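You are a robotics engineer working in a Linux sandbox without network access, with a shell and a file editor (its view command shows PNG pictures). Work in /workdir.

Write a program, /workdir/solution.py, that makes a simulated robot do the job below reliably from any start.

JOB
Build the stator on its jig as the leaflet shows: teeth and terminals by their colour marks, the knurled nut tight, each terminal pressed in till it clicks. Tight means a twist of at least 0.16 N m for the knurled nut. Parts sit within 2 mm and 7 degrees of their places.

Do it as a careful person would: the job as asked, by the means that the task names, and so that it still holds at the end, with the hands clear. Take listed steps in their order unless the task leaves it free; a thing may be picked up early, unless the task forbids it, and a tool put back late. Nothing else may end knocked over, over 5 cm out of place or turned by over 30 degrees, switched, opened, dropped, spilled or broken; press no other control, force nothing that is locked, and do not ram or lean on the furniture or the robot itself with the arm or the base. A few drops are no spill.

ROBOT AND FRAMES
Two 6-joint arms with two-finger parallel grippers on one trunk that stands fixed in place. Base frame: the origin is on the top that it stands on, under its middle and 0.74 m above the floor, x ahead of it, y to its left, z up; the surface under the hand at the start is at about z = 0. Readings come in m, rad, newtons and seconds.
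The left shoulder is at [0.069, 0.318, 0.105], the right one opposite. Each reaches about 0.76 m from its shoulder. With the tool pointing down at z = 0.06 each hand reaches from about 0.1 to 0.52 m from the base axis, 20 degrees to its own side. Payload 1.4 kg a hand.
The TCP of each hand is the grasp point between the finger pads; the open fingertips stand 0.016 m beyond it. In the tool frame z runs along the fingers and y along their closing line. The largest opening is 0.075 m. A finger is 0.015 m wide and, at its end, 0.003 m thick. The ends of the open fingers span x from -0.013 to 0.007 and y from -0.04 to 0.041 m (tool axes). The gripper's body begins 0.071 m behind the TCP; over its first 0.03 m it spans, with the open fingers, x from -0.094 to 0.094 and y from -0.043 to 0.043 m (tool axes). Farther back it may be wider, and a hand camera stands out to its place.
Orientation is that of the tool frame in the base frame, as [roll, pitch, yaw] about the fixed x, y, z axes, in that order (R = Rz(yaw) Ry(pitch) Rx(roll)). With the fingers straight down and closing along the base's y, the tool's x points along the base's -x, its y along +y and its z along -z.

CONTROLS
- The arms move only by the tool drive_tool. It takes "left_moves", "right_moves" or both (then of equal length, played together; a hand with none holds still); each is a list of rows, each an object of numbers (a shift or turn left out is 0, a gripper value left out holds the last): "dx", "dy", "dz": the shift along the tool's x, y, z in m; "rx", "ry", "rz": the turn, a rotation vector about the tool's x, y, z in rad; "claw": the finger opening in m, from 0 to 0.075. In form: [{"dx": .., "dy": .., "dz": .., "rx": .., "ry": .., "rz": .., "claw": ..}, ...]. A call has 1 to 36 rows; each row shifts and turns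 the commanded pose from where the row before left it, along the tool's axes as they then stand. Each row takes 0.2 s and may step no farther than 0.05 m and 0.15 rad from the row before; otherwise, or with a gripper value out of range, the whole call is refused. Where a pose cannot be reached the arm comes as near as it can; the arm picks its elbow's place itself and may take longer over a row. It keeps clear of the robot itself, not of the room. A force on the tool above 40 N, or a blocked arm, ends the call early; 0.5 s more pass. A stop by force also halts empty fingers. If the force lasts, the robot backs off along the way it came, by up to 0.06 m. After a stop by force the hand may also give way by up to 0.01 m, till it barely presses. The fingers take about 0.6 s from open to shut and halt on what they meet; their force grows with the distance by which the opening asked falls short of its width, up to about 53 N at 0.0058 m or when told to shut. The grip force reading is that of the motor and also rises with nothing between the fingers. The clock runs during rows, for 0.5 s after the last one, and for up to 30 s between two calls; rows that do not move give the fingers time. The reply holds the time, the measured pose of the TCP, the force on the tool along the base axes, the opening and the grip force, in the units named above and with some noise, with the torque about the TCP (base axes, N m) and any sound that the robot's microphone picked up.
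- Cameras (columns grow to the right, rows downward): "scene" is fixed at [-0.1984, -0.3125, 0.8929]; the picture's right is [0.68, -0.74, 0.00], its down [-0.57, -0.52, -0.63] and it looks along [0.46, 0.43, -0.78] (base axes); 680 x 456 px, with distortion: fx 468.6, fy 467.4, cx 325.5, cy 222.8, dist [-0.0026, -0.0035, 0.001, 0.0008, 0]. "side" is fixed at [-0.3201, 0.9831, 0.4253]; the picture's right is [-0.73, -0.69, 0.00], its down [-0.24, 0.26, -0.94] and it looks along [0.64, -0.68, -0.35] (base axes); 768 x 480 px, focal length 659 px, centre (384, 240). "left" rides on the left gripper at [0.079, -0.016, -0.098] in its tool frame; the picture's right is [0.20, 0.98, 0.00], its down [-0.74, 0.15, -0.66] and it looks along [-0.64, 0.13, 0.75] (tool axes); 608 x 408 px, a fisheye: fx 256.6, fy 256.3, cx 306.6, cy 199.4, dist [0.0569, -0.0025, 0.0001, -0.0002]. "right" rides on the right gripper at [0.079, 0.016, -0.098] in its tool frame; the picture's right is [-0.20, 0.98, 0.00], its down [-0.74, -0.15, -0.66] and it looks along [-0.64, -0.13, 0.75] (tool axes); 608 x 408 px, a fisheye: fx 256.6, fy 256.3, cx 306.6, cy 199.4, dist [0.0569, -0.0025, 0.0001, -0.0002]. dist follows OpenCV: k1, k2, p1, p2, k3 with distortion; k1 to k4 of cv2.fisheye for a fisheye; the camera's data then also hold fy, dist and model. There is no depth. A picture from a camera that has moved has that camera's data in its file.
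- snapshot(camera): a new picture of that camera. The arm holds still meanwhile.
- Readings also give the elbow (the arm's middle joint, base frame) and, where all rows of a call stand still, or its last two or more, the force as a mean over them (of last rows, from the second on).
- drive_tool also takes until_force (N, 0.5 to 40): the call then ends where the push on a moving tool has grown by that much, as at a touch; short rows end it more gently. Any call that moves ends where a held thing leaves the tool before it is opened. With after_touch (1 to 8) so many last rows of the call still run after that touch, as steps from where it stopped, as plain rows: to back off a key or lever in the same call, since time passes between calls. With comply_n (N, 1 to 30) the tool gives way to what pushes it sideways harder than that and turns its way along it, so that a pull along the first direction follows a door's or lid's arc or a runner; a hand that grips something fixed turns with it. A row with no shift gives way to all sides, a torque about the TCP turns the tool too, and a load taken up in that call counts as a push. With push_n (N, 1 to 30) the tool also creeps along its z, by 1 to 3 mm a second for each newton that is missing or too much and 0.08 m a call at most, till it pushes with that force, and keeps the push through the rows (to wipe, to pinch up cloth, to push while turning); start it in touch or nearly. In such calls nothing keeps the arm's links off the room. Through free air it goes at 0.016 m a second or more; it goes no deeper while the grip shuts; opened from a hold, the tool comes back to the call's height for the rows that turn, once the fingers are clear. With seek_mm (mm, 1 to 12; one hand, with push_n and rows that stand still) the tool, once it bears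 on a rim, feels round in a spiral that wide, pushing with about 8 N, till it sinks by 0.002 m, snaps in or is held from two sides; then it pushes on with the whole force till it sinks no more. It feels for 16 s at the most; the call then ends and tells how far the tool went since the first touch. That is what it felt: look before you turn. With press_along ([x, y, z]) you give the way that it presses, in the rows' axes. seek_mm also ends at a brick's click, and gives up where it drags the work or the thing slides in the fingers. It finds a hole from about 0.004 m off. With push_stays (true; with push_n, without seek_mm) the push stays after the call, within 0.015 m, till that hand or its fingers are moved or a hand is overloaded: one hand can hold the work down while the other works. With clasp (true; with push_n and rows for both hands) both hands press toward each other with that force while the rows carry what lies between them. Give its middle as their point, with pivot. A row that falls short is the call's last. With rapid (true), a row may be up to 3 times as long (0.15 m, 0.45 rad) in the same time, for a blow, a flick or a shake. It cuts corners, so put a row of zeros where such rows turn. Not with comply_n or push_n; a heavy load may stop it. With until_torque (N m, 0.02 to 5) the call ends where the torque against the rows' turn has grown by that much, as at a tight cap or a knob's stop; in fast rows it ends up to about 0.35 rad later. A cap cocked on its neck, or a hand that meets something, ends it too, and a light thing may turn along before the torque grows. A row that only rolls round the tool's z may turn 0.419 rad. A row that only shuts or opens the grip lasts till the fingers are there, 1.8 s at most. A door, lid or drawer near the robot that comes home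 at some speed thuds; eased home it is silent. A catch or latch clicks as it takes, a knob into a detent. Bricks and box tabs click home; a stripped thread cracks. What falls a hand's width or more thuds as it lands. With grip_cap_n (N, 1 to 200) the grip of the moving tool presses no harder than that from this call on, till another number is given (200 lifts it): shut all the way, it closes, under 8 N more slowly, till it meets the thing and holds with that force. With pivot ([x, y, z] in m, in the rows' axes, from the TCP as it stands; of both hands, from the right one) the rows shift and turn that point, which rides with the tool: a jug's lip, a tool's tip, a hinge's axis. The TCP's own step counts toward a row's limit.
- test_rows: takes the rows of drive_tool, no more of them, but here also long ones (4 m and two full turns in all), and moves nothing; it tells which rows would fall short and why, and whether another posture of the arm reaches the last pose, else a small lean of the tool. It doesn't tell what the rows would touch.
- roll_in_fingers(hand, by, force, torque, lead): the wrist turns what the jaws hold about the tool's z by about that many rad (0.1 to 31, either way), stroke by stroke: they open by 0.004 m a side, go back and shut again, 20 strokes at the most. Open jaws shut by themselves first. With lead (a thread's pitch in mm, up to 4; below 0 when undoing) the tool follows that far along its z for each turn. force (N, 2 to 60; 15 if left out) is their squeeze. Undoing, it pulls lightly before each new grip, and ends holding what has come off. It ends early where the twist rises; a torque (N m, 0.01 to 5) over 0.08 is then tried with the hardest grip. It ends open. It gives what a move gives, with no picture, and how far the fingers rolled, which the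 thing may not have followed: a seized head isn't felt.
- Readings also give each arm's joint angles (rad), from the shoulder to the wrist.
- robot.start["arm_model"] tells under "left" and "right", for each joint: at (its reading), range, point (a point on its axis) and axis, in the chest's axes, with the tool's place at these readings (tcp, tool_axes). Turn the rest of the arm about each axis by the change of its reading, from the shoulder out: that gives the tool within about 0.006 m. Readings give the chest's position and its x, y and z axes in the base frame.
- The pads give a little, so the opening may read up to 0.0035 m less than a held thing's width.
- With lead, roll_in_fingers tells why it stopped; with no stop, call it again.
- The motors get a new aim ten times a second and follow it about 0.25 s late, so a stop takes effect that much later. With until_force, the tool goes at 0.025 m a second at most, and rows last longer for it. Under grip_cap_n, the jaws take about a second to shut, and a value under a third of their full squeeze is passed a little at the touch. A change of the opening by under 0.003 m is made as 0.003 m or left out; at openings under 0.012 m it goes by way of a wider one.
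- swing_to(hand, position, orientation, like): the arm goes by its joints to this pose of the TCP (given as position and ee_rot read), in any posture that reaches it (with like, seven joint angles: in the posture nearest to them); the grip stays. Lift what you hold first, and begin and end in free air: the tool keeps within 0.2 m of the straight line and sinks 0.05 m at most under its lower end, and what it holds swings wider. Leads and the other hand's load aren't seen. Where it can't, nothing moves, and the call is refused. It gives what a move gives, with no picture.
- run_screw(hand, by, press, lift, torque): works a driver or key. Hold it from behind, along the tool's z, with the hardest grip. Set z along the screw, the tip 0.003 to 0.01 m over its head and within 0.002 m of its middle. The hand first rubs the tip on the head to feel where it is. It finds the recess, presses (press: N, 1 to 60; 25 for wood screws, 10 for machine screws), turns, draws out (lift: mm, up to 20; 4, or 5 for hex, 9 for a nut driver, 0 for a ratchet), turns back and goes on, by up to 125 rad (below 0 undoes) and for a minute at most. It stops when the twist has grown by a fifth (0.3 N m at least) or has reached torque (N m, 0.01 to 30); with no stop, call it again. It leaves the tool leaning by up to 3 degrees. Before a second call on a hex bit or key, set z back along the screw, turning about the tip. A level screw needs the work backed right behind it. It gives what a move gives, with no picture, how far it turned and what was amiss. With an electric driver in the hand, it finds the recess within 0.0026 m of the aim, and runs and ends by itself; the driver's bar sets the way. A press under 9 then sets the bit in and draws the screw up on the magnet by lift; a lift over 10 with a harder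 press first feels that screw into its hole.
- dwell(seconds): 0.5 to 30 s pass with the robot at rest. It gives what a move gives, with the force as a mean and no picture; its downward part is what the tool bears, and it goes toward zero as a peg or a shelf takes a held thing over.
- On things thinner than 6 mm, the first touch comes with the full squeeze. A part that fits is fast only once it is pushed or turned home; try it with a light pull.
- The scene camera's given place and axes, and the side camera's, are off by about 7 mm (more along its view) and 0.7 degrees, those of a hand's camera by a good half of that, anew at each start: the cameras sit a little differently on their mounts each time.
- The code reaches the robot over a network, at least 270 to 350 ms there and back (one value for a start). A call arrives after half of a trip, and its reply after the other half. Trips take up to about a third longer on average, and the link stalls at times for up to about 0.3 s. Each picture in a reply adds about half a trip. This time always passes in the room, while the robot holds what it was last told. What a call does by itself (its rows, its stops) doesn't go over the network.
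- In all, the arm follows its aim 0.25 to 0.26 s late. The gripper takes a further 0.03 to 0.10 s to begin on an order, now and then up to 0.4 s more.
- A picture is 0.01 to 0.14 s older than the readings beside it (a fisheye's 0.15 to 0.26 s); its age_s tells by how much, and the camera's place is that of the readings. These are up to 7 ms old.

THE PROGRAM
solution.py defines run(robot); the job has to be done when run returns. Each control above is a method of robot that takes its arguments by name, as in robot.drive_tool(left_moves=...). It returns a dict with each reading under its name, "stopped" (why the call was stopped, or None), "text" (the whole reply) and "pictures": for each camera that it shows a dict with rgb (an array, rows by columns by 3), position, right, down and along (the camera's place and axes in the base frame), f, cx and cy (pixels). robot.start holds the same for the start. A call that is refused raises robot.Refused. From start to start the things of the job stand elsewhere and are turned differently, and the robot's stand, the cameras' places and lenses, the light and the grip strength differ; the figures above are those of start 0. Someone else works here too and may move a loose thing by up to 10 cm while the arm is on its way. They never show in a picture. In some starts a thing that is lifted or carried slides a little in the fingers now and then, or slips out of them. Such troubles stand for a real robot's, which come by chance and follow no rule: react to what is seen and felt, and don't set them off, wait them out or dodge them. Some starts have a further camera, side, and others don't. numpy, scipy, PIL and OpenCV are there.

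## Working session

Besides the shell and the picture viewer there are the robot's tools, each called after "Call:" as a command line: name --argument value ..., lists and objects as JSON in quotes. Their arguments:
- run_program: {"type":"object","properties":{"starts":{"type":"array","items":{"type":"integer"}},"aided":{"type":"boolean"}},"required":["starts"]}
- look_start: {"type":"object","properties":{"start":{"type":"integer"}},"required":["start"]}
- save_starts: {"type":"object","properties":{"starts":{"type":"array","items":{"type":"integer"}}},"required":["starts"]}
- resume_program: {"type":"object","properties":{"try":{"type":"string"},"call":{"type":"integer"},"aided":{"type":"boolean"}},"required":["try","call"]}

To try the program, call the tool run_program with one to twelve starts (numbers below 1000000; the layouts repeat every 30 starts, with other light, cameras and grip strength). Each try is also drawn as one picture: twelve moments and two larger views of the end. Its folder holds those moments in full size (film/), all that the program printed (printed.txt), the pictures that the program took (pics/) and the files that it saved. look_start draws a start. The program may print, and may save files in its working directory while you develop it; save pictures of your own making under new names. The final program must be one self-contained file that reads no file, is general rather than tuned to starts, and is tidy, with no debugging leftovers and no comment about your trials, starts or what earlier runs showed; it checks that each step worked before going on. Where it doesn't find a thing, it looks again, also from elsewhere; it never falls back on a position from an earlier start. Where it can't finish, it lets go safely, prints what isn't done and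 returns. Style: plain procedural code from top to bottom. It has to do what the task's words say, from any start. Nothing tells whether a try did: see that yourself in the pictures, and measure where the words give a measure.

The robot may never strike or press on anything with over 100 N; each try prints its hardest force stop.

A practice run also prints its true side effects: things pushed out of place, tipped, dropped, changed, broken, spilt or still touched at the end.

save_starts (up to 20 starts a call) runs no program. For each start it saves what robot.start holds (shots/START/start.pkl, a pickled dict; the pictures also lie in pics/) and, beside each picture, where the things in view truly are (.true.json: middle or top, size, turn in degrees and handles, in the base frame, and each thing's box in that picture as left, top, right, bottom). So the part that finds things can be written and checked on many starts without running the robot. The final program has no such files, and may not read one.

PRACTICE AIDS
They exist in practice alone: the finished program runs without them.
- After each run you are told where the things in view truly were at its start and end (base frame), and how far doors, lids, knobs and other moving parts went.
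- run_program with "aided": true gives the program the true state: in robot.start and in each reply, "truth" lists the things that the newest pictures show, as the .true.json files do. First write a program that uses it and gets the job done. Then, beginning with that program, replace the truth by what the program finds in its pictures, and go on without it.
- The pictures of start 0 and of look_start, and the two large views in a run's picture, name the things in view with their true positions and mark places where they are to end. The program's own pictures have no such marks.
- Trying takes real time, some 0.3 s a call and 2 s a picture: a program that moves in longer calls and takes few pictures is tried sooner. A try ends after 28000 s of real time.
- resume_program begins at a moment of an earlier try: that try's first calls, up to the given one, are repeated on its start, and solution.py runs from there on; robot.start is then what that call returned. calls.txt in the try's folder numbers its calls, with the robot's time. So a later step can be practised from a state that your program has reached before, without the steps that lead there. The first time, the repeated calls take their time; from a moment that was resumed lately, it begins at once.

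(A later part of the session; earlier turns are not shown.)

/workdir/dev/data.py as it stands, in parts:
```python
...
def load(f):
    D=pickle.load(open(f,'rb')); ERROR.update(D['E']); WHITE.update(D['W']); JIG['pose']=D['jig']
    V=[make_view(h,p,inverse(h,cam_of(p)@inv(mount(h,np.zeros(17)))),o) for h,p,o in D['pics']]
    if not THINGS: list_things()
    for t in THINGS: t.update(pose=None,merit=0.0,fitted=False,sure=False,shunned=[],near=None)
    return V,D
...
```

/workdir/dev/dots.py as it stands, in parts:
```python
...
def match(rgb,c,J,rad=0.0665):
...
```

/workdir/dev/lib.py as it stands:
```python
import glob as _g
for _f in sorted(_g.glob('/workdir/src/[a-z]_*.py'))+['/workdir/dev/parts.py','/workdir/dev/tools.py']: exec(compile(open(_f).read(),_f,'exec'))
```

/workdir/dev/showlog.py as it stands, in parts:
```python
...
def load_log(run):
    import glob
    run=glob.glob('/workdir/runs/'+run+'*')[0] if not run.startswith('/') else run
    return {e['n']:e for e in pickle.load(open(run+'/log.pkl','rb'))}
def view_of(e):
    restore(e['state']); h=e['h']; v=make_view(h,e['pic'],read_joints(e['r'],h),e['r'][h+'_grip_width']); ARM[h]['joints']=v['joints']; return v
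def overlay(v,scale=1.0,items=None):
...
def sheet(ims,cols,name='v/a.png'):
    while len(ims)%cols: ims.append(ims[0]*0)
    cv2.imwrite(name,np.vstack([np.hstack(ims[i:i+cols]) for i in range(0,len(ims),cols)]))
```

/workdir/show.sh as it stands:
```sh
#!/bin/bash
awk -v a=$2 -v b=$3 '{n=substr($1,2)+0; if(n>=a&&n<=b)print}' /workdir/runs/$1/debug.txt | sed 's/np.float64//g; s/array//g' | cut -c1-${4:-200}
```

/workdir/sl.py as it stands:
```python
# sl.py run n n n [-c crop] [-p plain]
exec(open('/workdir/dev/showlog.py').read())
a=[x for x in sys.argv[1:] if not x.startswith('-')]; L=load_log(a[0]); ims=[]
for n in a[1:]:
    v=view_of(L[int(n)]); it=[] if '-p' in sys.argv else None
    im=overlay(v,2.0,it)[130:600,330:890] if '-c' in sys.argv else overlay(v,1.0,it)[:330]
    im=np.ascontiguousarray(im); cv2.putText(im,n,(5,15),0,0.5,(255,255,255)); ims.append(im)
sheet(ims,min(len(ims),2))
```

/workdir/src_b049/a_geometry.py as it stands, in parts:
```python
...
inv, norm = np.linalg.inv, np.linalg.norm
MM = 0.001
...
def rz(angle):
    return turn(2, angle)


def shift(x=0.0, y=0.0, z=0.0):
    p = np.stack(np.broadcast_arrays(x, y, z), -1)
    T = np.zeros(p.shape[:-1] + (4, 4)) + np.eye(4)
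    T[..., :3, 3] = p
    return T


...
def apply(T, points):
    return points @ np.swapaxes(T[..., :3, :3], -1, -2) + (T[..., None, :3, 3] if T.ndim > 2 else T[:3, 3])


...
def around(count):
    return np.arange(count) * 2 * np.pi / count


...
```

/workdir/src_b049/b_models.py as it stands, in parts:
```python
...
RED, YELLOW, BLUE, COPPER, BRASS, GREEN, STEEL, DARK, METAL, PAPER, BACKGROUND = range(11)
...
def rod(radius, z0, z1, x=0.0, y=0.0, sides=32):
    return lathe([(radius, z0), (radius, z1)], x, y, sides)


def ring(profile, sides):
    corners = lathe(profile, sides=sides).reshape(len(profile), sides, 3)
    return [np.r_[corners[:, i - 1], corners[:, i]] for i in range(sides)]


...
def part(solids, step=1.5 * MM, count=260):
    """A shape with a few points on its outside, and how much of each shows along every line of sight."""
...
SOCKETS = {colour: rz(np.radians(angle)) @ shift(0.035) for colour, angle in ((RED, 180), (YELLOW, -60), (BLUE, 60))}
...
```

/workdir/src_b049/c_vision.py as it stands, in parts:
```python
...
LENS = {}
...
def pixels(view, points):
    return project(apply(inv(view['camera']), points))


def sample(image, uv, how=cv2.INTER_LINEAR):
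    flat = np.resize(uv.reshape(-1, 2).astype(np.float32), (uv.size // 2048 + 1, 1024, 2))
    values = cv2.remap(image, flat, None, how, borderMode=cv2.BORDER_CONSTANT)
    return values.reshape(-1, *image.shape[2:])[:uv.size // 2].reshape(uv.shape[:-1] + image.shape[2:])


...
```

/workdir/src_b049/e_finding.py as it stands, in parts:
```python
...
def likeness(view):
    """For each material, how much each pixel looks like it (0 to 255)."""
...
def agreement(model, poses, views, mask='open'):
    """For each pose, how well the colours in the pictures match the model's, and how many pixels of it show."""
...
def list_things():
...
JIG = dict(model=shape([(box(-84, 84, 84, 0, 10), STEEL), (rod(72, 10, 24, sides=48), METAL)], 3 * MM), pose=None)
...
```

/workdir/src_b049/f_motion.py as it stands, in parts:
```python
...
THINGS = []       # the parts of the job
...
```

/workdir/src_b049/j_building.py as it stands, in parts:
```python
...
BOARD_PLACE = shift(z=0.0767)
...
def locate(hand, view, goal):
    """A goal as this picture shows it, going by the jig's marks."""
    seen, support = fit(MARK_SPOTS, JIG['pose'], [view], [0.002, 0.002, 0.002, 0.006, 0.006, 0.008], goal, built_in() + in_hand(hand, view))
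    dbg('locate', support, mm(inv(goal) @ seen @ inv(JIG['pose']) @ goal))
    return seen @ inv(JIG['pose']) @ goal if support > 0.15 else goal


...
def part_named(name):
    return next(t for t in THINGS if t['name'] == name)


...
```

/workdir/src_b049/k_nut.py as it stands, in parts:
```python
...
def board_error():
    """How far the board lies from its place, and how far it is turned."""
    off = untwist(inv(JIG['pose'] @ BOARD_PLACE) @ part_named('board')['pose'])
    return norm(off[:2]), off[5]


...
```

```bash
cd /workdir && export OMP_NUM_THREADS=1 OPENBLAS_NUM_THREADS=1 && python3 sl.py 049_start108 769 771 789 791 -p && sed -n 1,140p src/e_finding.py
```

```text
# ---------------------------------------------------------------- finding the things

def lying(roll, height, pitch=0.0, anchor=0.03):
    """A long part on its side, turned by roll about its length, with the point at anchor along it over the origin."""
    return shift(z=height) @ ry(np.pi / 2 - pitch) @ rz(roll) @ shift(z=-anchor)


UPRIGHT = np.eye(4)[None]
TOOTH_SIDES = [(0.0, 0.0127), (np.pi, 0.0087), (1.84, 0.0094), (-1.84, 0.0094)]
FALLEN_TOOTH = np.array([lying(roll, height + abs(np.sin(pitch)) * (anchor if pitch > 0 else 0.06 - anchor), pitch, anchor)
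                         for roll, height in TOOTH_SIDES for pitch in (0, 0.3, -0.3) for anchor in (0.005, 0.055)])
FALLEN_TERMINAL = lying(0, 0.006, anchor=0.019)
FALLEN = dict(nut=lying(0, 0.0146, anchor=0.012), mandrel=lying(0, 0.0293, anchor=0.026))
RESTS = dict(nut=np.r_[UPRIGHT, [shift(z=0.0204) @ rx(np.pi)], rz(around(12)) @ FALLEN['nut']], mandrel=rz(around(12)) @ FALLEN['mandrel'])
HOLSTERED_TERMINAL = shift(z=-0.008)    # standing in a hole of the holder

# how each kind may rest, its turns to try, what gives it away (a spot of its paint or round rims: height, radius), and the least proof
FLAT_SIGNS = [
    dict(kind='tray', rests=UPRIGHT, turns=around(36)[:18], spot=(0.012, 0.06), paint=DARK, unsure=0.008, guesses=4, proof=(0.5, 0.2), sure=1.0),
    dict(kind='holder', rests=UPRIGHT, turns=around(36)[:18], spot=(0.015, 0.035), paint=PAPER, unsure=0.012, guesses=3, proof=(0.5, 0.2), sure=0.85)]
PART_SIGNS = [
    dict(kind='board', rests=UPRIGHT, turns=around(36), spot=(0.002, 0.065), paint=GREEN, unsure=0.006, proof=(0.5, 0.1)),
    dict(kind='sleeve', rests=UPRIGHT, turns=around(72)[:36], rims=[(0.03, 0.0527), (0.03, 0.059), (0, 0.059)], proof=(0.5, 0.1)),
    dict(kind='tooth', rests=UPRIGHT, turns=around(24), spot=(0.057, 0.007), guesses=5, proof=(0.55, 0.18)),
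    dict(kind='nut', rests=RESTS['nut'], turns=np.zeros(1), spot=(0.018, 0.012), paint=BRASS, guesses=4, proof=(0.6, 0.2)),
    dict(kind='tooth', rests=FALLEN_TOOTH, turns=around(36), spot=(0.012, 0.007), guesses=8, proof=(0.55, 0.22)),
    dict(kind='terminal', rests=HOLSTERED_TERMINAL[None], turns=np.zeros(1), spot=(0.026, 0.007), on=0.015, proof=(0.6, 0.22), sure=0.85),
    dict(kind='terminal', rests=FALLEN_TERMINAL[None], turns=around(24), spot=(0.006, 0.007), proof=(0.6, 0.22), sure=0.85),
    dict(kind='tooth', rests=FALLEN_TOOTH, turns=around(36), spot=(0.03, 0.007), guesses=8, proof=(0.55, 0.22)),
    dict(kind='terminal', rests=FALLEN_TERMINAL[None], turns=around(24), spot=(0.023, 0.007), proof=(0.6, 0.22), sure=0.85),
    dict(kind='mandrel', rests=UPRIGHT, turns=np.zeros(1), rims=[(0.051, 0.029), (0, 0.029)], unsure=0.004, proof=(0.2, 0.27), sure=0.5)]
FALL_SIGNS = [    # of things that have fallen from the fingers or off the work
    dict(kind='mandrel', rests=RESTS['mandrel'], turns=np.zeros(1), spot=(0.035, 0.03), paint=STEEL, unsure=0.006, proof=(0.2, 0.27), sure=1.0),
    dict(kind='nut', rests=RESTS['nut'], turns=np.zeros(1), spot=(0.095, 0.012), paint=BRASS, on=0.0787, guesses=4, proof=(0.45, 0.27))]
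TELLING = np.array([3, 3, 3, 1.5, 1.5, 1, 0.5, 1, 0.1, 1], np.float32)
FLAT = ('tray', 'holder')
CELL = 0.002
SURE = 0.62
TABLE = (0.34, 0.59)    # how far the table is searched, ahead of and beside the jig


def likeness(view):
    """For each material, how much each pixel looks like it (0 to 255)."""
    if 'likeness' not in view:
        image = cv2.GaussianBlur(view['image'], (0, 0), 0.7)
        chroma, level = (image @ np.array([1, np.exp(2j * np.pi / 3), np.exp(-2j * np.pi / 3)], np.complex64)), image.max(2)
        vivid = np.clip((np.abs(chroma) / (level + 20) - 0.1) / 0.18, 0, 1)
        layers = [vivid * np.exp(-(np.angle(chroma * np.exp(-1j * np.radians(hue), dtype=np.complex64)) / np.radians(width)) ** 4)
                  for hue, width in ((0, 13), (47, 12), (220, 35), (20, 17), (36, 11), (140, 40))]
        layers += [(1 - vivid) * np.clip((level - edge) / span, 0, 1) for edge, span in ((135, -45), (100, -30), (60, 30), (170, 25))]
        view['likeness'] = (255 * np.array(layers)).astype(np.uint8)
    return view['likeness']


def agreement(model, poses, views, mask='open'):
    """For each pose, how well the colours in the pictures match the model's, and how many pixels of it show."""
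    matched, shown = np.zeros((2, len(poses)))
    for view in views:
        T = (inv(view['camera']) @ poses).astype(np.float32)
        toward = -np.einsum('nji,nj->ni', T[:, :3, :3], apply(T, model['middle'][None])[:, 0])
        column, row = np.moveaxis(np.clip(project(apply(T, model['dots'].astype(np.float32))) + 0.5, 0, (607, 407)).astype(int), -1, 0)
        weight = model['shows'][(toward @ SIGHT_LINES.T).argmax(1)] * TELLING[model['paint']] * view[mask][row, column]
        weight *= LENS['f'] ** 2 / (toward ** 2).sum(1, keepdims=True)
        matched += (weight * likeness(view)[model['paint'], row, column]).sum(1) / 255
        shown += weight.sum(1)
    return matched / (shown + 20), shown


def from_above(views, cells, z, layer):
    """The mean over the pictures of some layer, laid on a level plane; near pictures count most."""
    total, weights = 0, 2.0
    for view in views:
        points = np.dstack([cells, np.full(cells.shape[:2], z)]).astype(np.float32)
        if (z, cells.shape) not in view['planes']:
            view['planes'][z, cells.shape] = project(apply(inv(view['camera']).astype(np.float32), points)).astype(np.float32)
        uv = view['planes'][z, cells.shape]
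        distance = ((points - view['camera'][:3, 3].astype(np.float32)) ** 2).sum(2)
        weight = cv2.erode(cv2.remap(view['free'], uv, None, cv2.INTER_NEAREST), None) * (distance < 0.3) / distance
        total, weights = total + weight * layer(view, uv), weights + weight
    return total / weights


def slopes(view, uv):
    """Edges as complex numbers that turn twice as fast as they do, so that light-to-dark counts like dark-to-light."""
    grey = cv2.remap(view['image'][..., 1].copy(), uv, None, cv2.INTER_LINEAR)
    slope = cv2.Sobel(grey, -1, 0, 1) + 1j * cv2.Sobel(grey, -1, 1, 0)
    return slope ** 2 / (np.abs(slope) ** 2 + 30 ** 2)


def hints(sign, colour, views, cells):
    """Places where a thing of this kind may be, the likeliest first."""
    if 'rims' in sign:
        offsets = np.tensordot([1, 1j], np.mgrid[-32:33, -32:33], 1) * CELL
        cue = 0
        for z, radius in sign['rims']:
            rim = np.exp(-((np.abs(offsets) - radius) / (1.3 * CELL)) ** 2)
            rim, edges = rim * np.exp(2j * np.angle(offsets)) / rim.sum(), from_above(views, cells, z, slopes)
            cue = cue + cv2.filter2D(edges.real, -1, rim.real) + cv2.filter2D(edges.imag, -1, rim.imag)
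    else:
        (z, radius), cells = sign['spot'], cells[::2, ::2]
        paint = sign.get('paint', colour)
        cue = from_above(views, cells, z, lambda view, uv: cv2.remap(likeness(view)[paint], uv, None, cv2.INTER_LINEAR) / np.float32(255))
        cue, wide = cv2.GaussianBlur(cue, (0, 0), radius / CELL / 4), int(2.2 * radius / CELL + 3)
        cue = cue - cv2.dilate(cv2.erode(cue, np.ones((wide, wide))), np.ones((wide + 8, wide + 8)))
    peaks = (cue >= cv2.dilate(cue, np.ones((5, 5)))) & (cue > 0.04)
    return cells[peaks][np.argsort(-cue[peaks])]


def best_views(views, point, count, mask='open'):
    """The nearest pictures that show a point."""
    patch = point + grid([-0.012, 0.012], [-0.012, 0.012], [0.0])
    showing = [v for v in views if sample(v[mask], pixels(v, patch)).sum() > 2.5 and norm(v['camera'][:3, 3] - point) < 0.6]
    return sorted(showing, key=lambda v: norm(v['camera'][:3, 3] - point))[:count]


def middle(thing):
    return apply(thing['pose'], thing['model']['middle'])


def size_of(model):
    return norm(model['hull'] - model['middle'], axis=1).max()


def gain(model, poses, views):
    """How many pixels each pose explains, less those that speak against it. For a large thing the share alone counts."""
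    share, shown = agreement(model, poses, views, 'free')
    return (share - 0.3) * (shown if size_of(model) < 0.04 else shown > 0)


def polish(model, pose, views, spread):
    """Improve a pose's gain by a narrowing random search."""
    rng, pivot = np.random.default_rng(0), shift(*apply(pose, model['middle']))
    best = np.zeros((1, 6))
    for size in (1.0, 0.7, 0.35):
        tries = np.r_[best, best[rng.integers(len(best), size=100)] + size * rng.standard_normal((100, 6)) * spread]
        poses = pivot @ twist(tries.T) @ inv(pivot) @ pose
        gains = gain(model, poses, views)
        best = tries[np.argsort(-gains)[:5]]
    return poses[gains.argmax()]
```

View /workdir/v/a.png

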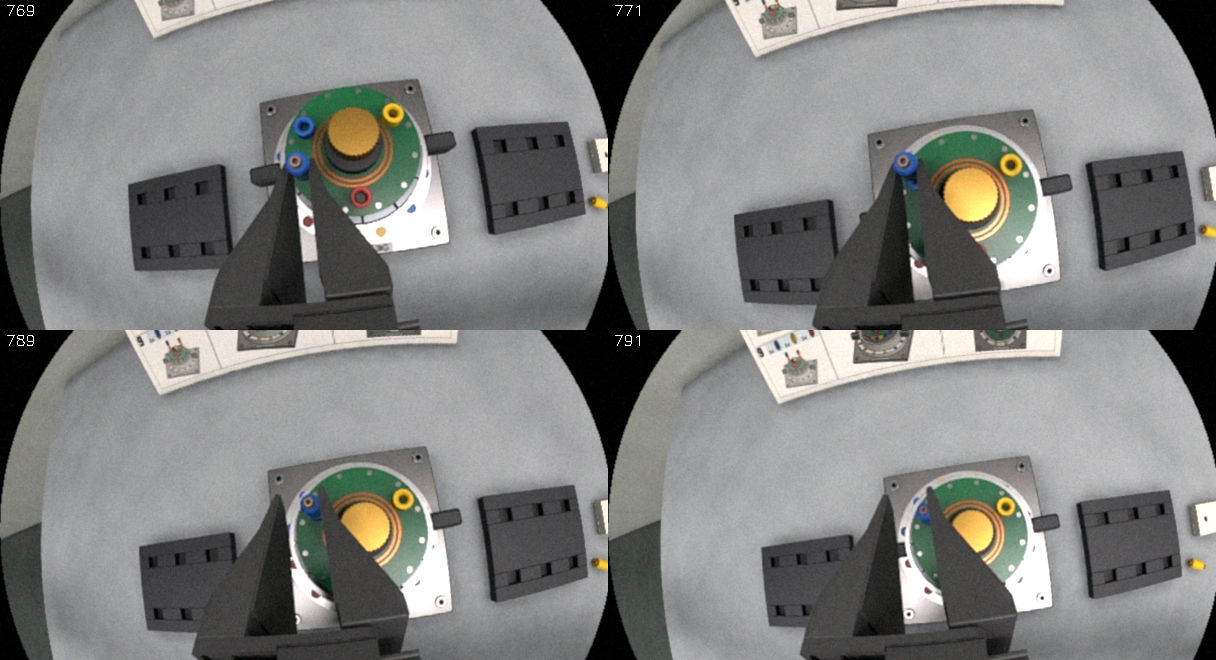

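```bash
cd /workdir && export OMP_NUM_THREADS=1 OPENBLAS_NUM_THREADS=1 && cat > t60.py <<'E'
exec(open('/workdir/dev/showlog.py').read())
L=load_log('049_start108')
np.set_printoptions(linewidth=200,precision=2,suppress=True)
ims=[]
for n in (771,789,791):
    v=view_of(L[n]); h=v['hand']
    board, home = part_named('board'), JIG['pose'] @ BOARD_PLACE
    print(n, np.degrees(board_error()[1]), [(t['name'],t['fitted']) for t in THINGS if t['kind']=='terminal'])
    place = locate(h, v, home)
    turned = place @ inv(home) @ home @ rz(around(72))
    a,s=agreement(board['model'], turned, [v])
    print(np.degrees(around(72))[::2]); print(a[::2]); print(s[::2].round())
    for k in (0,a.argmax()):
        ims.append(overlay(v,2.0,[(board['model'],turned[k])])[130:600,430:990])
sheet(ims,2)
E
python3 t60.py; cat dev/spy.py | head -80
```

```text
771 0.21111765956525025 [('red terminal', False), ('yellow terminal', False), ('blue terminal', False)]
[0] locate 0.087 (2.6 0.0 0.5 | 0.0 -0.1 -0.1)
[  0.  10.  20.  30.  40.  50.  60.  70.  80.  90. 100. 110. 120. 130. 140. 150. 160. 170. 180. 190. 200. 210. 220. 230. 240. 250. 260. 270. 280. 290. 300. 310. 320. 330. 340. 350.]
[0.27 0.32 0.24 0.22 0.2  0.16 0.15 0.14 0.19 0.17 0.13 0.24 0.25 0.14 0.2  0.2  0.17 0.15 0.19 0.15 0.17 0.21 0.28 0.28 0.23 0.21 0.2  0.27 0.26 0.28 0.2  0.25 0.2  0.11 0.06 0.13]
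[ 8309.  7639.  8392.  8478.  8744.  9528. 10143. 10143.  9717. 10074. 10904.  9878. 10291. 10339. 10494. 10851. 10357. 10357.  8663.  8305.  8237.  9104.  8049.  8375.  8698.  8656.  8955.  8642.
  8276.  7546.  7112.  6466.  7005.  7579.  7306.  7365.]
789 0.7112066393586609 [('red terminal', False), ('yellow terminal', False), ('blue terminal', True)]
[0] locate 0.165 (1.7 -2.1 4.3 | -0.1 -0.1 -0.1)
[  0.  10.  20.  30.  40.  50.  60.  70.  80.  90. 100. 110. 120. 130. 140. 150. 160. 170. 180. 190. 200. 210. 220. 230. 240. 250. 260. 270. 280. 290. 300. 310. 320. 330. 340. 350.]
[0.37 0.36 0.25 0.24 0.22 0.19 0.17 0.19 0.18 0.19 0.17 0.28 0.31 0.24 0.23 0.15 0.21 0.19 0.23 0.15 0.24 0.25 0.3  0.29 0.31 0.23 0.22 0.27 0.31 0.21 0.23 0.31 0.16 0.18 0.13 0.23]
[ 7879.  7655.  7808.  8090.  7871.  8582.  9024.  8224.  7921.  9238.  8592.  9838. 10149. 10309. 10159.  9087. 10283.  9120.  8449.  8241.  8558.  8400.  7767.  7741.  7761.  7873.  7216.  7670.
  7263.  7122.  6535.  6148.  4984.  6295.  6488.  7879.]
791 -127.37802651613046 [('red terminal', False), ('yellow terminal', False), ('blue terminal', True)]
[0] locate 0.388 (1.3 -2.0 4.8 | -0.1 -0.1 -0.1)
[  0.  10.  20.  30.  40.  50.  60.  70.  80.  90. 100. 110. 120. 130. 140. 150. 160. 170. 180. 190. 200. 210. 220. 230. 240. 250. 260. 270. 280. 290. 300. 310. 320. 330. 340. 350.]
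[0.3  0.33 0.21 0.24 0.22 0.21 0.15 0.12 0.17 0.22 0.18 0.3  0.31 0.21 0.22 0.16 0.2  0.16 0.21 0.12 0.2  0.22 0.32 0.28 0.26 0.24 0.22 0.29 0.3  0.24 0.2  0.22 0.12 0.15 0.07 0.17]
[5035. 5471. 5566. 5845. 5972. 5924. 6514. 5937. 5985. 6248. 6452. 6844. 7333. 7275. 7387. 6440. 6860. 6564. 6199. 5695. 5975. 5854. 5866. 5646. 5374. 4991. 5531. 4923. 5061. 5301. 4404. 4021. 3826.
 4574. 3946. 4829.]
import pickle, time, os, json
np.set_printoptions(precision=4, suppress=True, linewidth=200)
_LOG=open('debug.txt','w',buffering=1)
def dbg(*a):
    print(f'[{SPY.n}]',*[round(float(x),3) if isinstance(x,(float,np.floating)) else x for x in a],file=_LOG)
def mm(T):
    v=untwist(T); return f"({' '.join(f'{x*1e3:.1f}' for x in v[:3])} | {' '.join(f'{x:.1f}' for x in np.degrees(v[3:]))})"
class Spy:
    def __init__(s,robot):
        global SPY; SPY=s
        s.r=robot; s.start=robot.start; s.Refused=robot.Refused; s.n=0; s.log=[]; s.servo=[]; s.last=robot.start; s.loud=False; s.truth=None
    def __getattr__(s,name):
        def call(**k):
            r=getattr(s.r,name)(**k); s.n+=1
            if name=='snapshot':
                h=k['camera']; s.log.append(dict(h=h,pic=r['pictures'][h],truth=r.get('truth'),r=s.last,name='',n=s.n,state=state())); s.truth=r.get('truth')
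            else:
                if 't' in r: s.last=r
                extra={a:b for a,b in r.items() if not a.startswith(('left_','right_','chest')) and 'joints allow' not in a and a not in ('t','text','pictures','truth','stops so far') and b is not None}
                if extra or s.loud:
                    h=k.get('hand') or ('left' if 'left_moves' in k else 'right')
                    dbg('  call',name,h,{a:b for a,b in k.items() if 'moves' not in a},'t',r.get('t'),'F',r.get(h+'_ft_force'),'w',r.get(h+'_grip_width'),extra)
            return r
        return call
def state():
    return dict(n=SPY.n,t=SPY.last.get('t'),ERROR={h:e.copy() for h,e in ERROR.items()},WHITE=dict(WHITE),LENS=dict(LENS),jig=JIG['pose'],
        things=[{k:v for k,v in t.items() if k!='model'} for t in THINGS],leaflet=LEAFLET['pose'],
        arm={h:dict(a,reply=None,holds=None if a['holds'] is None else [t is a['holds'] for t in THINGS].index(True)) for h,a in ARM.items()})
def restore(S):
    ERROR.update(S['ERROR']); WHITE.update(S['WHITE']); LENS.update(S['LENS']); JIG['pose']=S['jig']; LEAFLET['pose']=S['leaflet']
    if not THINGS: list_things()
    for t,u in zip(THINGS,S['things']): t.update(u)
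    FIXTURES[:]=robot_fixtures()+[JIG,LEAFLET]; CRUISE['height']=OVER_TEETH
    for h,a in S['arm'].items(): ARM[h].update(a,holds=None if a['holds'] is None else THINGS[a['holds']])
def checkpoint(name):
    pickle.dump(state(),open(f'ck_{SPY.n}.pkl','wb')); dbg('== checkpoint',name,'t',SPY.last.get('t'))
def resumed():
    """state of the run that is being resumed, if any: the checkpoint whose arm postures match"""
    import glob
    if SPY.start.get('t',9)<1: return False
    r=SPY.r.dwell(seconds=0.5); best=(9,None,None)
    for f in sorted(glob.glob('/workdir/runs/*/ck_*.pkl')):
        S=pickle.load(open(f,'rb'))
        d=sum(np.abs(read_joints(r,h)-S['arm'][h]['joints']).sum() for h in SIDE)+0.01*abs(S.get('t',r['t']-5)-r['t'])
        if d<best[0]: best=(d,f,S)
    S=best[2]; restore(S); SPY.n=S['n']+1; SPY.last=r; dbg('resumed',best[:2])
    for h in SIDE:
        ARM[h].setdefault('sent',ARM[h]['aim']); ARM[h].setdefault('adrift',False); note(r,h)
    return True
def save_log(): pickle.dump(SPY.log,open('log.pkl','wb')); pickle.dump(SPY.servo,open('servo.pkl','wb'))
def truths(names=('nut','board','mandrel')):
    T=SPY.truth or []
    T=T['things'] if isinstance(T,dict) else T
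    return ' '.join(f"{t['name'].split()[-1 if 'terminal' not in t['name'] else 0]}{t['centre']}{t['yaw']:.0f}/{t['tilt']}" for t in T if any(n in t['name'] for n in names))
def truth_near(thing):
    T=SPY.truth or []
    T=T['things'] if isinstance(T,dict) else T
    T=[t for t in T if all(w in t['name'] for w in thing['name'].split())]
    if not T or thing['pose'] is None: return ''
    t=min(T,key=lambda t:norm(np.array(t['centre'])-middle(thing)))
    return f"T{t['centre']}{t['yaw']:.0f}/{t['tilt']}".replace(' ','')
```

View /workdir/v/a.png

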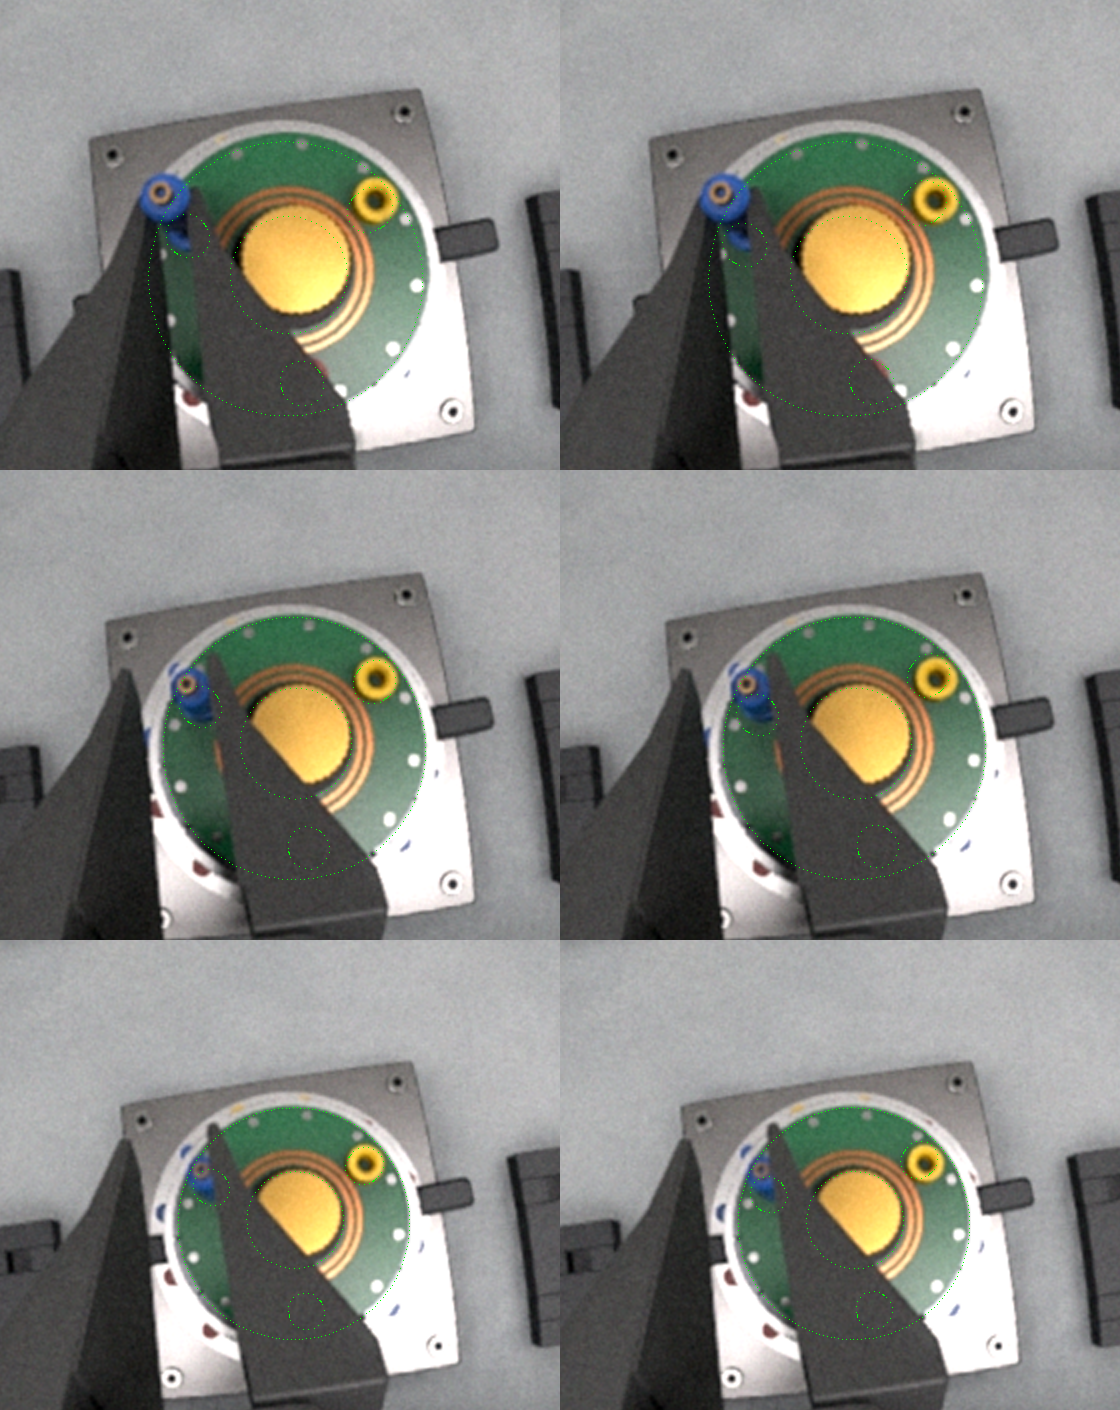

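```bash
cd /workdir && export OMP_NUM_THREADS=1 OPENBLAS_NUM_THREADS=1 && for d in runs/*/; do if [ -f $d/log.pkl ]; then echo $d $(grep -c "\] board " $d/debug.txt) $(du -m $d/log.pkl | cut -f1); fi; done | awk '$2>0' | tail -70; cat dev/lib.py | head -30
```

```text
runs/004_start0/ 6
runs/005_start2/ 42
runs/006_start0/ 17
runs/007_start0/ 8
runs/008_start1/ 24
runs/008_start3/ 25
runs/008_start4/ 22
runs/008_start6/ 25
runs/009_start0/ 22
runs/009_start10/ 22
runs/009_start12/ 22
runs/009_start13/ 22
runs/009_start14/ 22
runs/009_start15/ 22
runs/009_start16/ 22
runs/009_start17/ 22
runs/009_start19/ 22
runs/009_start2/ 22
runs/009_start7/ 22
runs/009_start8/ 22
runs/024_start2/ 37 77
runs/028_start2/ 2 5
runs/029_start2/ 2 15
runs/030_start2/ 2 2
runs/031_start2/ 63 69
runs/032_start3/ 47 144
runs/032_start4/ 50 144
runs/032_start7/ 37 139
runs/032_start8/ 22 171
runs/034_start31/ 5 218
runs/034_start38/ 48 185
runs/034_start40/ 43 162
runs/038_start39/ 31 203
runs/038_start47/ 44 165
runs/038_start50/ 25 151
runs/042_start36/ 43 167
runs/042_start39/ 38 133
runs/042_start55/ 39 136
runs/042_start61/ 41 159
runs/042_start76/ 32 191
runs/042_start80/ 40 169
runs/044_start76/ 12 13
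runs/045_start36/ 70 80
runs/046_start36/ 8 13
runs/047_start32/ 49 144
runs/047_start45/ 49 149
runs/047_start49/ 42 228
runs/047_start56/ 39 169
runs/047_start98/ 5 614
runs/049_start104/ 39 156
runs/049_start108/ 30 615
runs/049_start111/ 37 137
runs/049_start125/ 38 138
runs/049_start132/ 43 151
runs/049_start148/ 40 140
import glob as _g
for _f in sorted(_g.glob('/workdir/src/[a-z]_*.py'))+['/workdir/dev/parts.py','/workdir/dev/tools.py']: exec(compile(open(_f).read(),_f,'exec'))grep: runs/004_start0//debug.txt: No such file or directory
grep: runs/005_start2//debug.txt: No such file or directory
grep: runs/006_start0//debug.txt: No such file or directory
grep: runs/007_start0//debug.txt: No such file or directory
grep: runs/008_start1//debug.txt: No such file or directory
grep: runs/008_start3//debug.txt: No such file or directory
grep: runs/008_start4//debug.txt: No such file or directory
grep: runs/008_start6//debug.txt: No such file or directory
grep: runs/009_start0//debug.txt: No such file or directory
grep: runs/009_start10//debug.txt: No such file or directory
grep: runs/009_start12//debug.txt: No such file or directory
grep: runs/009_start13//debug.txt: No such file or directory
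grep: runs/009_start14//debug.txt: No such file or directory
grep: runs/009_start15//debug.txt: No such file or directory
grep: runs/009_start16//debug.txt: No such file or directory
grep: runs/009_start17//debug.txt: No such file or directory
grep: runs/009_start19//debug.txt: No such file or directory
grep: runs/009_start2//debug.txt: No such file or directory
grep: runs/009_start7//debug.txt: No such file or directory
grep: runs/009_start8//debug.txt: No such file or directory
```

```bash
cd /workdir && export OMP_NUM_THREADS=1 OPENBLAS_NUM_THREADS=1 && cat > t61.py <<'E'
exec(open('/workdir/dev/showlog.py').read())
import re,glob
dbg=lambda *a:None
runs=[d for d in sorted(glob.glob('/workdir/runs/04[2-9]_*')+glob.glob('/workdir/runs/03[48]_*')) if os.path.exists(d+'/debug.txt') and os.path.exists(d+'/log.pkl')]
runs=runs[int(sys.argv[1])::2]
out=[]
for d in runs:
    calls={}
    for line in open(d+'/debug.txt'):
        m=re.match(r'\[(\d+)\] board ([\d.]+) \(.*\| \S+ \S+ (\S+)\)',line)
        if m: calls[int(m[1])]=(float(m[2]),float(m[3]))
    if not calls: continue
    L=load_log(d)
    for n,(sup,yaw) in calls.items():
        if n not in L: continue
        try:
            v=view_of(L[n]); h=v['hand']
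            home=JIG['pose']@BOARD_PLACE
            place=locate(h,v,home)
        except Exception as e:
            print(d,n,repr(e)); continue
        T=L[n]['truth'] or []
        T=T['things'] if isinstance(T,dict) else T
        ty=[t['yaw'] for t in T if 'board' in t['name']]
        small=dict(camera=v['camera'],open=(v['open']>0.5),likeness=likeness(v)[[0,1,2,5,7]].copy())
        out.append(dict(run=d.split('/')[-1],n=n,sup=sup,yaw=yaw,known=np.degrees(board_error()[1]),true=ty[0] if ty else None,place=place,view=small,lens=dict(LENS),
            others=[(t['name'],place@inv(home)@t['pose']) for t in THINGS if t['fitted'] and t['kind'] in('nut','terminal')]))
    del L
pickle.dump(out,open(f'/tmp/boards{sys.argv[1]}.pkl','wb')); print(len(out))
E
(time python3 t61.py 0) 2>&1 | tail -8 & (time python3 t61.py 1) 2>&1 | tail -8; wait; grep -n "def make_view" -A28 src/*.py | cut -c1-200
```

```text
413

real	1m5.689s
user	1m2.376s
sys	0m1.901s
517

real	1m21.908s
user	1m18.057s
sys	0m2.237s
src/d_calibration.py:42:def make_view(hand, picture, joints, opening):
src/d_calibration.py-43-    LENS.update({key: float(picture[key]) for key in ('f', 'fy', 'cx', 'cy')}, dist=[float(k) for k in picture['dist']])
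src/d_calibration.py-44-    return develop(dict(hand=hand, rgb=picture['rgb'], joints=joints, opening=opening))
src/d_calibration.py-45-
src/d_calibration.py-46-
src/d_calibration.py-47-def on_plane(view, uv, z):
src/d_calibration.py-48-    eye, rays = view['camera'][:3, 3], unproject(uv) @ view['camera'][:3, :3].T
src/d_calibration.py-49-    return eye + rays * ((z - eye[2]) / np.minimum(rays[..., 2], -1e-3))[..., None]
src/d_calibration.py-50-
src/d_calibration.py-51-
src/d_calibration.py-52-def colour_spots(image):
src/d_calibration.py-53-    """Small round spots of red, yellow or blue: colour, column, row."""
src/d_calibration.py-54-    r, g, b = np.moveaxis(image, -1, 0) / (image.max(-1) + 15)
src/d_calibration.py-55-    spots = []
src/d_calibration.py-56-    for colour, level in enumerate((r - np.maximum(g, b) - abs(g - b), np.minimum(r, g) - b - abs(r - g) / 2, (b - r) / 2)):
src/d_calibration.py-57-        _, labels, stats, _ = cv2.connectedComponentsWithStats((level > 0.14).astype(np.uint8))
src/d_calibration.py-58-        for label, (x, y, w, h, area) in enumerate(stats):
src/d_calibration.py-59-            if 6 < area < 700 and area > 0.5 * w * h and 1 < x < 606 - w and 1 < y < 406 - h:
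src/d_calibration.py-60-                rows, columns = np.mgrid[y - 2:y + h + 2, x - 2:x + w + 2]
src/d_calibration.py-61-                patch = level[rows, columns]
src/d_calibration.py-62-                weight = np.clip(1.6 * patch / np.percentile(patch[labels[rows, columns] == label], 80) - 0.3, 0, 1)
src/d_calibration.py-63-                spots.append((colour, np.average(columns, weights=weight), np.average(rows, weights=weight)))
src/d_calibration.py-64-    return np.array(spots).reshape(-1, 3)
src/d_calibration.py-65-
src/d_calibration.py-66-
src/d_calibration.py-67-def find_marks(view):
src/d_calibration.py-68-    """The jig's ring of colour marks in a picture: the jig's pose to the camera, which marks show, and where."""
src/d_calibration.py-69-    spots = colour_spots(view['image'])
src/d_calibration.py-70-    points = on_plane(view, spots[:, 1:], JIG_TOP)
```

```bash
cd /workdir && export OMP_NUM_THREADS=1 OPENBLAS_NUM_THREADS=1 && cat > t62.py <<'E'
exec(open('/workdir/dev/showlog.py').read())
B=pickle.load(open('/tmp/boards0.pkl','rb'))+pickle.load(open('/tmp/boards1.pkl','rb'))
list_things(); BM=part_named('board')['model']
RINGS = part([(corners + T[:3, 3] / MM, colour) for colour, T in SOCKETS.items() for corners in ring([(3, 2), (6.75, 2), (6.75, 11.5), (3, 11.5)], 12)])
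SOLID = part([(rod(6.75, 2, 11.5, *T[:2, 3] / MM, 20), colour) for colour, T in SOCKETS.items()])
ang=np.degrees(around(72))
def wrap(a): return (a+180)%360-180
def old(b,v): return agreement(BM,b['place']@rz(around(72)),[v])[0]
def gainw(model,c):
    def f(b,v):
        a,s=agreement(model,b['place']@rz(around(72)),[v]); return (a-c)*s/s.max()
    return f
def direct(c,g,z=0.0115,r=0.005):
    def f(b,v):
        total=0
        for colour,T in SOCKETS.items():
            uv=pixels(v,apply(b['place']@rz(around(72))@T,(rz(around(12))@shift(r,0,z))[:,:3,3]))
            lk=v['likeness']
            total=total+(sample(v['open'],uv)*((sample(lk[colour],uv)-g*sample(lk[GREEN],uv).astype(float))/255-c)).mean(1)
        return total
    return f
methods=dict(old=old,solid=gainw(SOLID,0.2),direct=direct(0.2,0),directg=direct(0.1,0.5),directg2=direct(0.2,0.5),d3=direct(0.3,0))
res={k:[] for k in methods}; keep=[]
for b in B:
    if b['run'].startswith('049_start108') and b['n']>=789:
        if b['n']>791: continue
        b['yaw']=0.7
    if b['true'] is not None:
        if abs(wrap(b['true']+90-b['yaw']))>10: print('logged wrong',b['run'],b['n'],b['yaw'],b['true'],b['sup'])
        b['yaw']=b['true']+90
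    LENS.update(b['lens']); s=b['view']; lk=np.zeros((10,408,608),np.uint8); lk[[0,1,2,5,7]]=s['likeness']
    v=dict(camera=s['camera'],open=s['open'].astype(np.float32),likeness=lk)
    d=np.abs(wrap(ang-b['yaw'])); keep.append(b)
    for k,f in methods.items():
        sc=f(b,v); res[k].append((sc[d<10].max(),sc[d>25].max(),wrap(ang[sc.argmax()]-b['yaw'])))
for k,r in res.items():
    r=np.array(r); m=r[:,0]-r[:,1]
    print(k,len(r),'wrong',(m<0).sum(),'margin pct',np.percentile(m,[0,1,5,25,50]).round(2),'right',np.percentile(r[:,0],[0,1,5,50]).round(2),'rival',np.percentile(r[:,1],[50,95,99,100]).round(2),'err',np.percentile(np.abs(r[:,2]),[50,95,99]).round(1))
    print('   ',[(keep[i]['run'][:12],keep[i]['n'],round(m[i],2),round(r[i,0],2),round(wrap(keep[i]['yaw']-keep[i]['known']))) for i in np.argsort(m)[:8]])
E
time python3 t62.py 2>&1 | sed 's/np.float64//g'
```

```text
logged wrong 045_start36 964 -5.4 -112.0 0.104
logged wrong 045_start36 984 -11.9 -112.0 0.081
logged wrong 045_start36 999 -51.0 -113.0 0.053
logged wrong 045_start36 1001 -51.4 -114.0 0.065
logged wrong 045_start36 1036 -10.6 -114.0 0.078
logged wrong 045_start36 1057 -10.3 -112.0 0.055
logged wrong 045_start36 1073 -3.0 -107.0 0.069
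logged wrong 045_start36 1075 -5.7 -107.0 0.043
logged wrong 045_start36 1091 -0.8 -103.0 0.065
logged wrong 045_start36 1093 -0.9 -103.0 0.039
logged wrong 045_start36 1110 4.1 -99.0 0.047
logged wrong 045_start36 1112 3.2 -99.0 0.041
logged wrong 045_start36 1158 4.2 -98.0 0.073
logged wrong 045_start36 1176 7.8 -97.0 0.044
logged wrong 045_start36 1178 11.0 -97.0 0.044
logged wrong 045_start36 1301 8.1 -96.0 0.055
logged wrong 045_start36 1322 6.0 -95.0 0.044
logged wrong 045_start36 1341 5.2 -95.0 0.077
logged wrong 045_start36 1362 5.3 -95.0 0.049
logged wrong 045_start36 1430 8.4 -93.0 0.068
logged wrong 045_start36 1448 5.8 -95.0 0.061
logged wrong 045_start36 1537 8.8 -93.0 0.064
old 930 wrong 3 margin pct [-0.09  0.02  0.05  0.11  0.14] right [0.25 0.31 0.35 0.62] rival [0.47 0.55 0.61 0.66] err [2. 6. 8.]
    [('049_start132', 714, (-0.09), (0.53), 2), ('045_start36', 943, (-0.01), (0.34), -4), ('047_start32', 622, (-0.01), (0.52), 0), ('042_start61', 824, (0.0), (0.27), 0), ('044_start76', 1002, (0.0), (0.44), 0), ('047_start32', 597, (0.01), (0.53), 0), ('047_start32', 563, (0.01), (0.54), 0), ('034_start38', 720, (0.01), (0.56), 0)]
solid 930 wrong 1 margin pct [-0.51  0.22  0.27  0.34  0.46] right [-0.08  0.29  0.34  0.48] rival [0.05 0.11 0.23 0.43] err [1.  3.  4.8]
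    [('049_start132', 714, (-0.51), (-0.08), 2), ('049_start125', 591, (0.19), (0.29), 0), ('049_start125', 616, (0.2), (0.31), 0), ('049_start125', 608, (0.2), (0.31), 0), ('049_start125', 625, (0.2), (0.32), 0), ('049_start125', 633, (0.21), (0.32), 0), ('047_start49', 815, (0.21), (0.32), 72), ('042_start36', 715, (0.22), (0.29), 0)]
direct 930 wrong 1 margin pct [-1.36  0.77  0.98  1.2   1.61] right [-0.25  0.98  1.15  1.66] rival [0.11 0.31 0.49 1.11] err [1. 3. 4.]
    [('049_start132', 714, (-1.36), (-0.25), 2), ('042_start39', 591, (0.66), (0.89), 89), ('042_start76', 864, (0.69), (0.97), 83), ('038_start39', 668, (0.7), (0.98), 88), ('042_start61', 681, (0.7), (1.0), 99), ('042_start39', 593, (0.71), (0.97), 2), ('038_start39', 670, (0.72), (1.01), 3), ('042_start55', 644, (0.73), (1.04), 90)]
directg 930 wrong 1 margin pct [-2.1   0.82  1.06  1.47  1.99] right [-0.69  1.18  1.32  1.92] rival [-0.16  0.58  0.6   1.41] err [1. 3. 4.]
    [('049_start132', 714, (-2.1), (-0.69), 2), ('038_start39', 668, (0.7), (1.24), 88), ('042_start39', 591, (0.72), (1.03), 89), ('042_start61', 681, (0.74), (1.27), 99), ('042_start76', 864, (0.74), (1.19), 83), ('042_start55', 644, (0.75), (1.32), 90), ('038_start39', 670, (0.77), (1.31), 3), ('042_start80', 724, (0.79), (1.31), -1)]
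directg2 930 wrong 1 margin pct [-2.03  0.82  1.06  1.47  1.99] right [-0.92  0.96  1.14  1.66] rival [-0.36  0.28  0.3   1.11] err [1. 3. 4.]
    [('049_start132', 714, (-2.03), (-0.92), 2), ('038_start39', 668, (0.7), (0.94), 88), ('042_start39', 591, (0.72), (0.73), 89), ('042_start61', 681, (0.74), (0.97), 99), ('042_start76', 864, (0.74), (0.89), 83), ('042_start55', 644, (0.75), (1.02), 90), ('038_start39', 670, (0.77), (1.01), 3), ('042_start80', 724, (0.79), (1.01), -1)]
d3 930 wrong 1 margin pct [-1.27  0.77  1.02  1.25  1.64] right [-0.46  0.72  0.95  1.41] rival [-0.18  0.01  0.19  0.81] err [1. 3. 4.]
    [('049_start132', 714, (-1.27), (-0.46), 2), ('042_start39', 591, (0.66), (0.59), 89), ('038_start39', 668, (0.7), (0.68), 88), ('042_start61', 681, (0.7), (0.7), 99), ('042_start39', 593, (0.71), (0.67), 2), ('042_start76', 864, (0.72), (0.69), 83), ('038_start39', 670, (0.72), (0.71), 3), ('042_start55', 644, (0.73), (0.74), 90)]
real	0m5.841s
user	0m4.991s
sys	0m0.807s
```

```bash
cd /workdir && export OMP_NUM_THREADS=1 OPENBLAS_NUM_THREADS=1 && grep -E "^\[(69[0-9]|7[0-4][0-9])\]" runs/049_start132/debug.txt | cut -c1-200; python3 sl.py 049_start132 712 714 716 -c 2>&1 | tail -1
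```

```text
[690]    home [-0.2 -0.1 -0.5]
[697] locate 0.798 (1.2 -0.5 1.5 | -0.1 -0.1 0.1)
[697] board 0.473 (-0.3 -0.8 0.4 | 0.0 0.0 -3.3) 
[697] nut 0.467 (0.0 0.1 0.8 | -0.0 0.0 -0.0)
[698]    home [-0.4 -0.2  0.6]
[705] locate 0.79 (1.1 -0.4 1.5 | -0.0 -0.1 0.2)
[705] board 0.455 (-0.3 -0.9 0.4 | -0.0 0.0 -3.7) 
[705] nut 0.444 (0.1 0.1 0.3 | -0.0 0.0 0.0)
[706]    home [ 0.7 -0.7 -0.7]
[707] == checkpoint run down t 1247.8
[709] locate 0.854 (-1.2 0.3 -1.7 | 0.1 0.1 -0.3)
[709] board 0.478 (-0.1 0.3 0.2 | 0.0 0.0 -36.4) 
[709]    draw -0.567 [1.2, -1.4, 21.9] 0.22 (2.6 2.0 7.2 | -1.5 1.8 -1.9)
[711] locate 0.826 (-0.8 -0.8 -0.5 | 0.0 -0.0 -0.1)
[711] board 0.518 (-1.6 0.1 0.2 | -0.0 0.0 -93.7) 
[711]    draw 0.567 [0.6, -0.6, 22.7] 0.22 (3.4 -1.3 7.9 | 1.3 1.5 -2.2)
[714] locate 0.857 (1.1 0.4 1.6 | -0.0 -0.1 0.2)
[714] board 0.339 (-0.7 -1.6 0.3 | -0.0 0.0 -92.0) 
[718] == checkpoint tight t 1269.4
[719]    travel left 0.5 (0.2 0.3 -2.9 | -0.1 0.0 -0.3) [-3. -2. -5.  5. -1. -1.]
[720] locate 0.626 (0.1 -0.5 1.6 | 0.0 -0.1 -0.1)
[720] board 0.509 (-1.0 -0.3 0.3 | 0.0 0.0 -2.6) 
[720] ALIGN (np.float64(0.0009915262899211296), np.float64(-0.045504749556415036)) 0.004
[722] locate 0.677 (1.0 0.4 1.4 | -0.0 -0.0 0.3)
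[722] board 0.548 (-1.1 -0.4 0.4 | -0.0 0.0 -2.7) 
[722] nut 0.488 (0.1 -0.4 -1.0 | 0.0 0.0 0.0)
[723]    home [-0.  -0.4 -1. ]
[727] locate 0.688 (1.1 0.5 1.2 | 0.0 0.0 0.2)
[727] board 0.547 (-1.0 0.6 0.6 | -0.0 0.0 -0.3) 
[729] locate 0.675 (1.1 0.5 1.6 | 0.1 -0.0 0.1)
[729] board 0.559 (-0.6 0.2 0.4 | -0.0 0.0 0.5) 
[731] locate 0.697 (1.0 -0.0 1.9 | 0.0 -0.1 0.1)
[731] board 0.544 (-0.4 0.3 0.1 | 0.0 0.0 0.1) 
[736]    travel left 1.6 (0.9 1.0 0.5 | 0.1 0.4 0.4) [-3.  1.  5.  2. -1. -8.]
[737] locate 0.85 (0.5 0.6 1.5 | 0.0 0.0 0.2)
[737] board 0.544 (-0.7 0.0 0.9 | 0.0 0.0 0.0) 
[737] ALIGN (np.float64(0.0006674311490589025), np.float64(0.0001077741894924443)) 0.004
[738]    travel left 0.6 (-1.0 1.3 -1.1 | -0.2 0.1 -0.3) [-6.  7. -7. 11.  0. -6.]
[739]    anchored right (1.3 -0.4 -0.7 | 0.2 0.2 0.1)
[740]    travel right 1.0 (1.4 2.9 0.7 | -0.1 0.1 0.2) [ 9. -2.  5. -1. -4. 11.]
[741] rivals [0.71 0.61] [0.98 0.95]
[741] inspect blue terminal 0.707 0.977 (0.4 3.3 -1.2 | -0.1 0.0 0.0) 
[742]    anchored right (0.1 -0.4 -0.1 | 0.0 -0.0 -0.0)
[743]    travel right 0.9 (1.0 0.2 0.3 | -0.1 0.1 -0.0) [ 1. -1.  3. -2. -3.  0.]
[744] rivals [0.61 0.52] [0.94 0.94]
[744] inspect blue terminal 0.606 0.94 (-3.4 0.1 0.6 | -0.1 0.0 0.0) 
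[744] votes [[0.71, 0.7], [0.6, 0.61]]
[744] PLAN left blue terminal [ 0.193 -0.173  0.009] lying 0 1.2 FINAL
[745]    travel right 0.7 (0.7 0.3 1.2 | 0.6 0.4 0.3) [ 7.  3.  3.  1.  9. 11.]
[746]   call test_rows left {} t None F None w None {'every row is in reach': ''}
[747]   call test_rows left {} t None F None w None {'every row is in reach': ''}
[748]    anchored left (0.4 -0.1 -0.1 | -0.0 -0.1 -0.0)
[749]    travel left 1.0 (0.3 -2.2 -2.2 | 0.1 0.0 0.1) [ 4. -9.  6.  2.  1.  2.]
KeyError: 712
```

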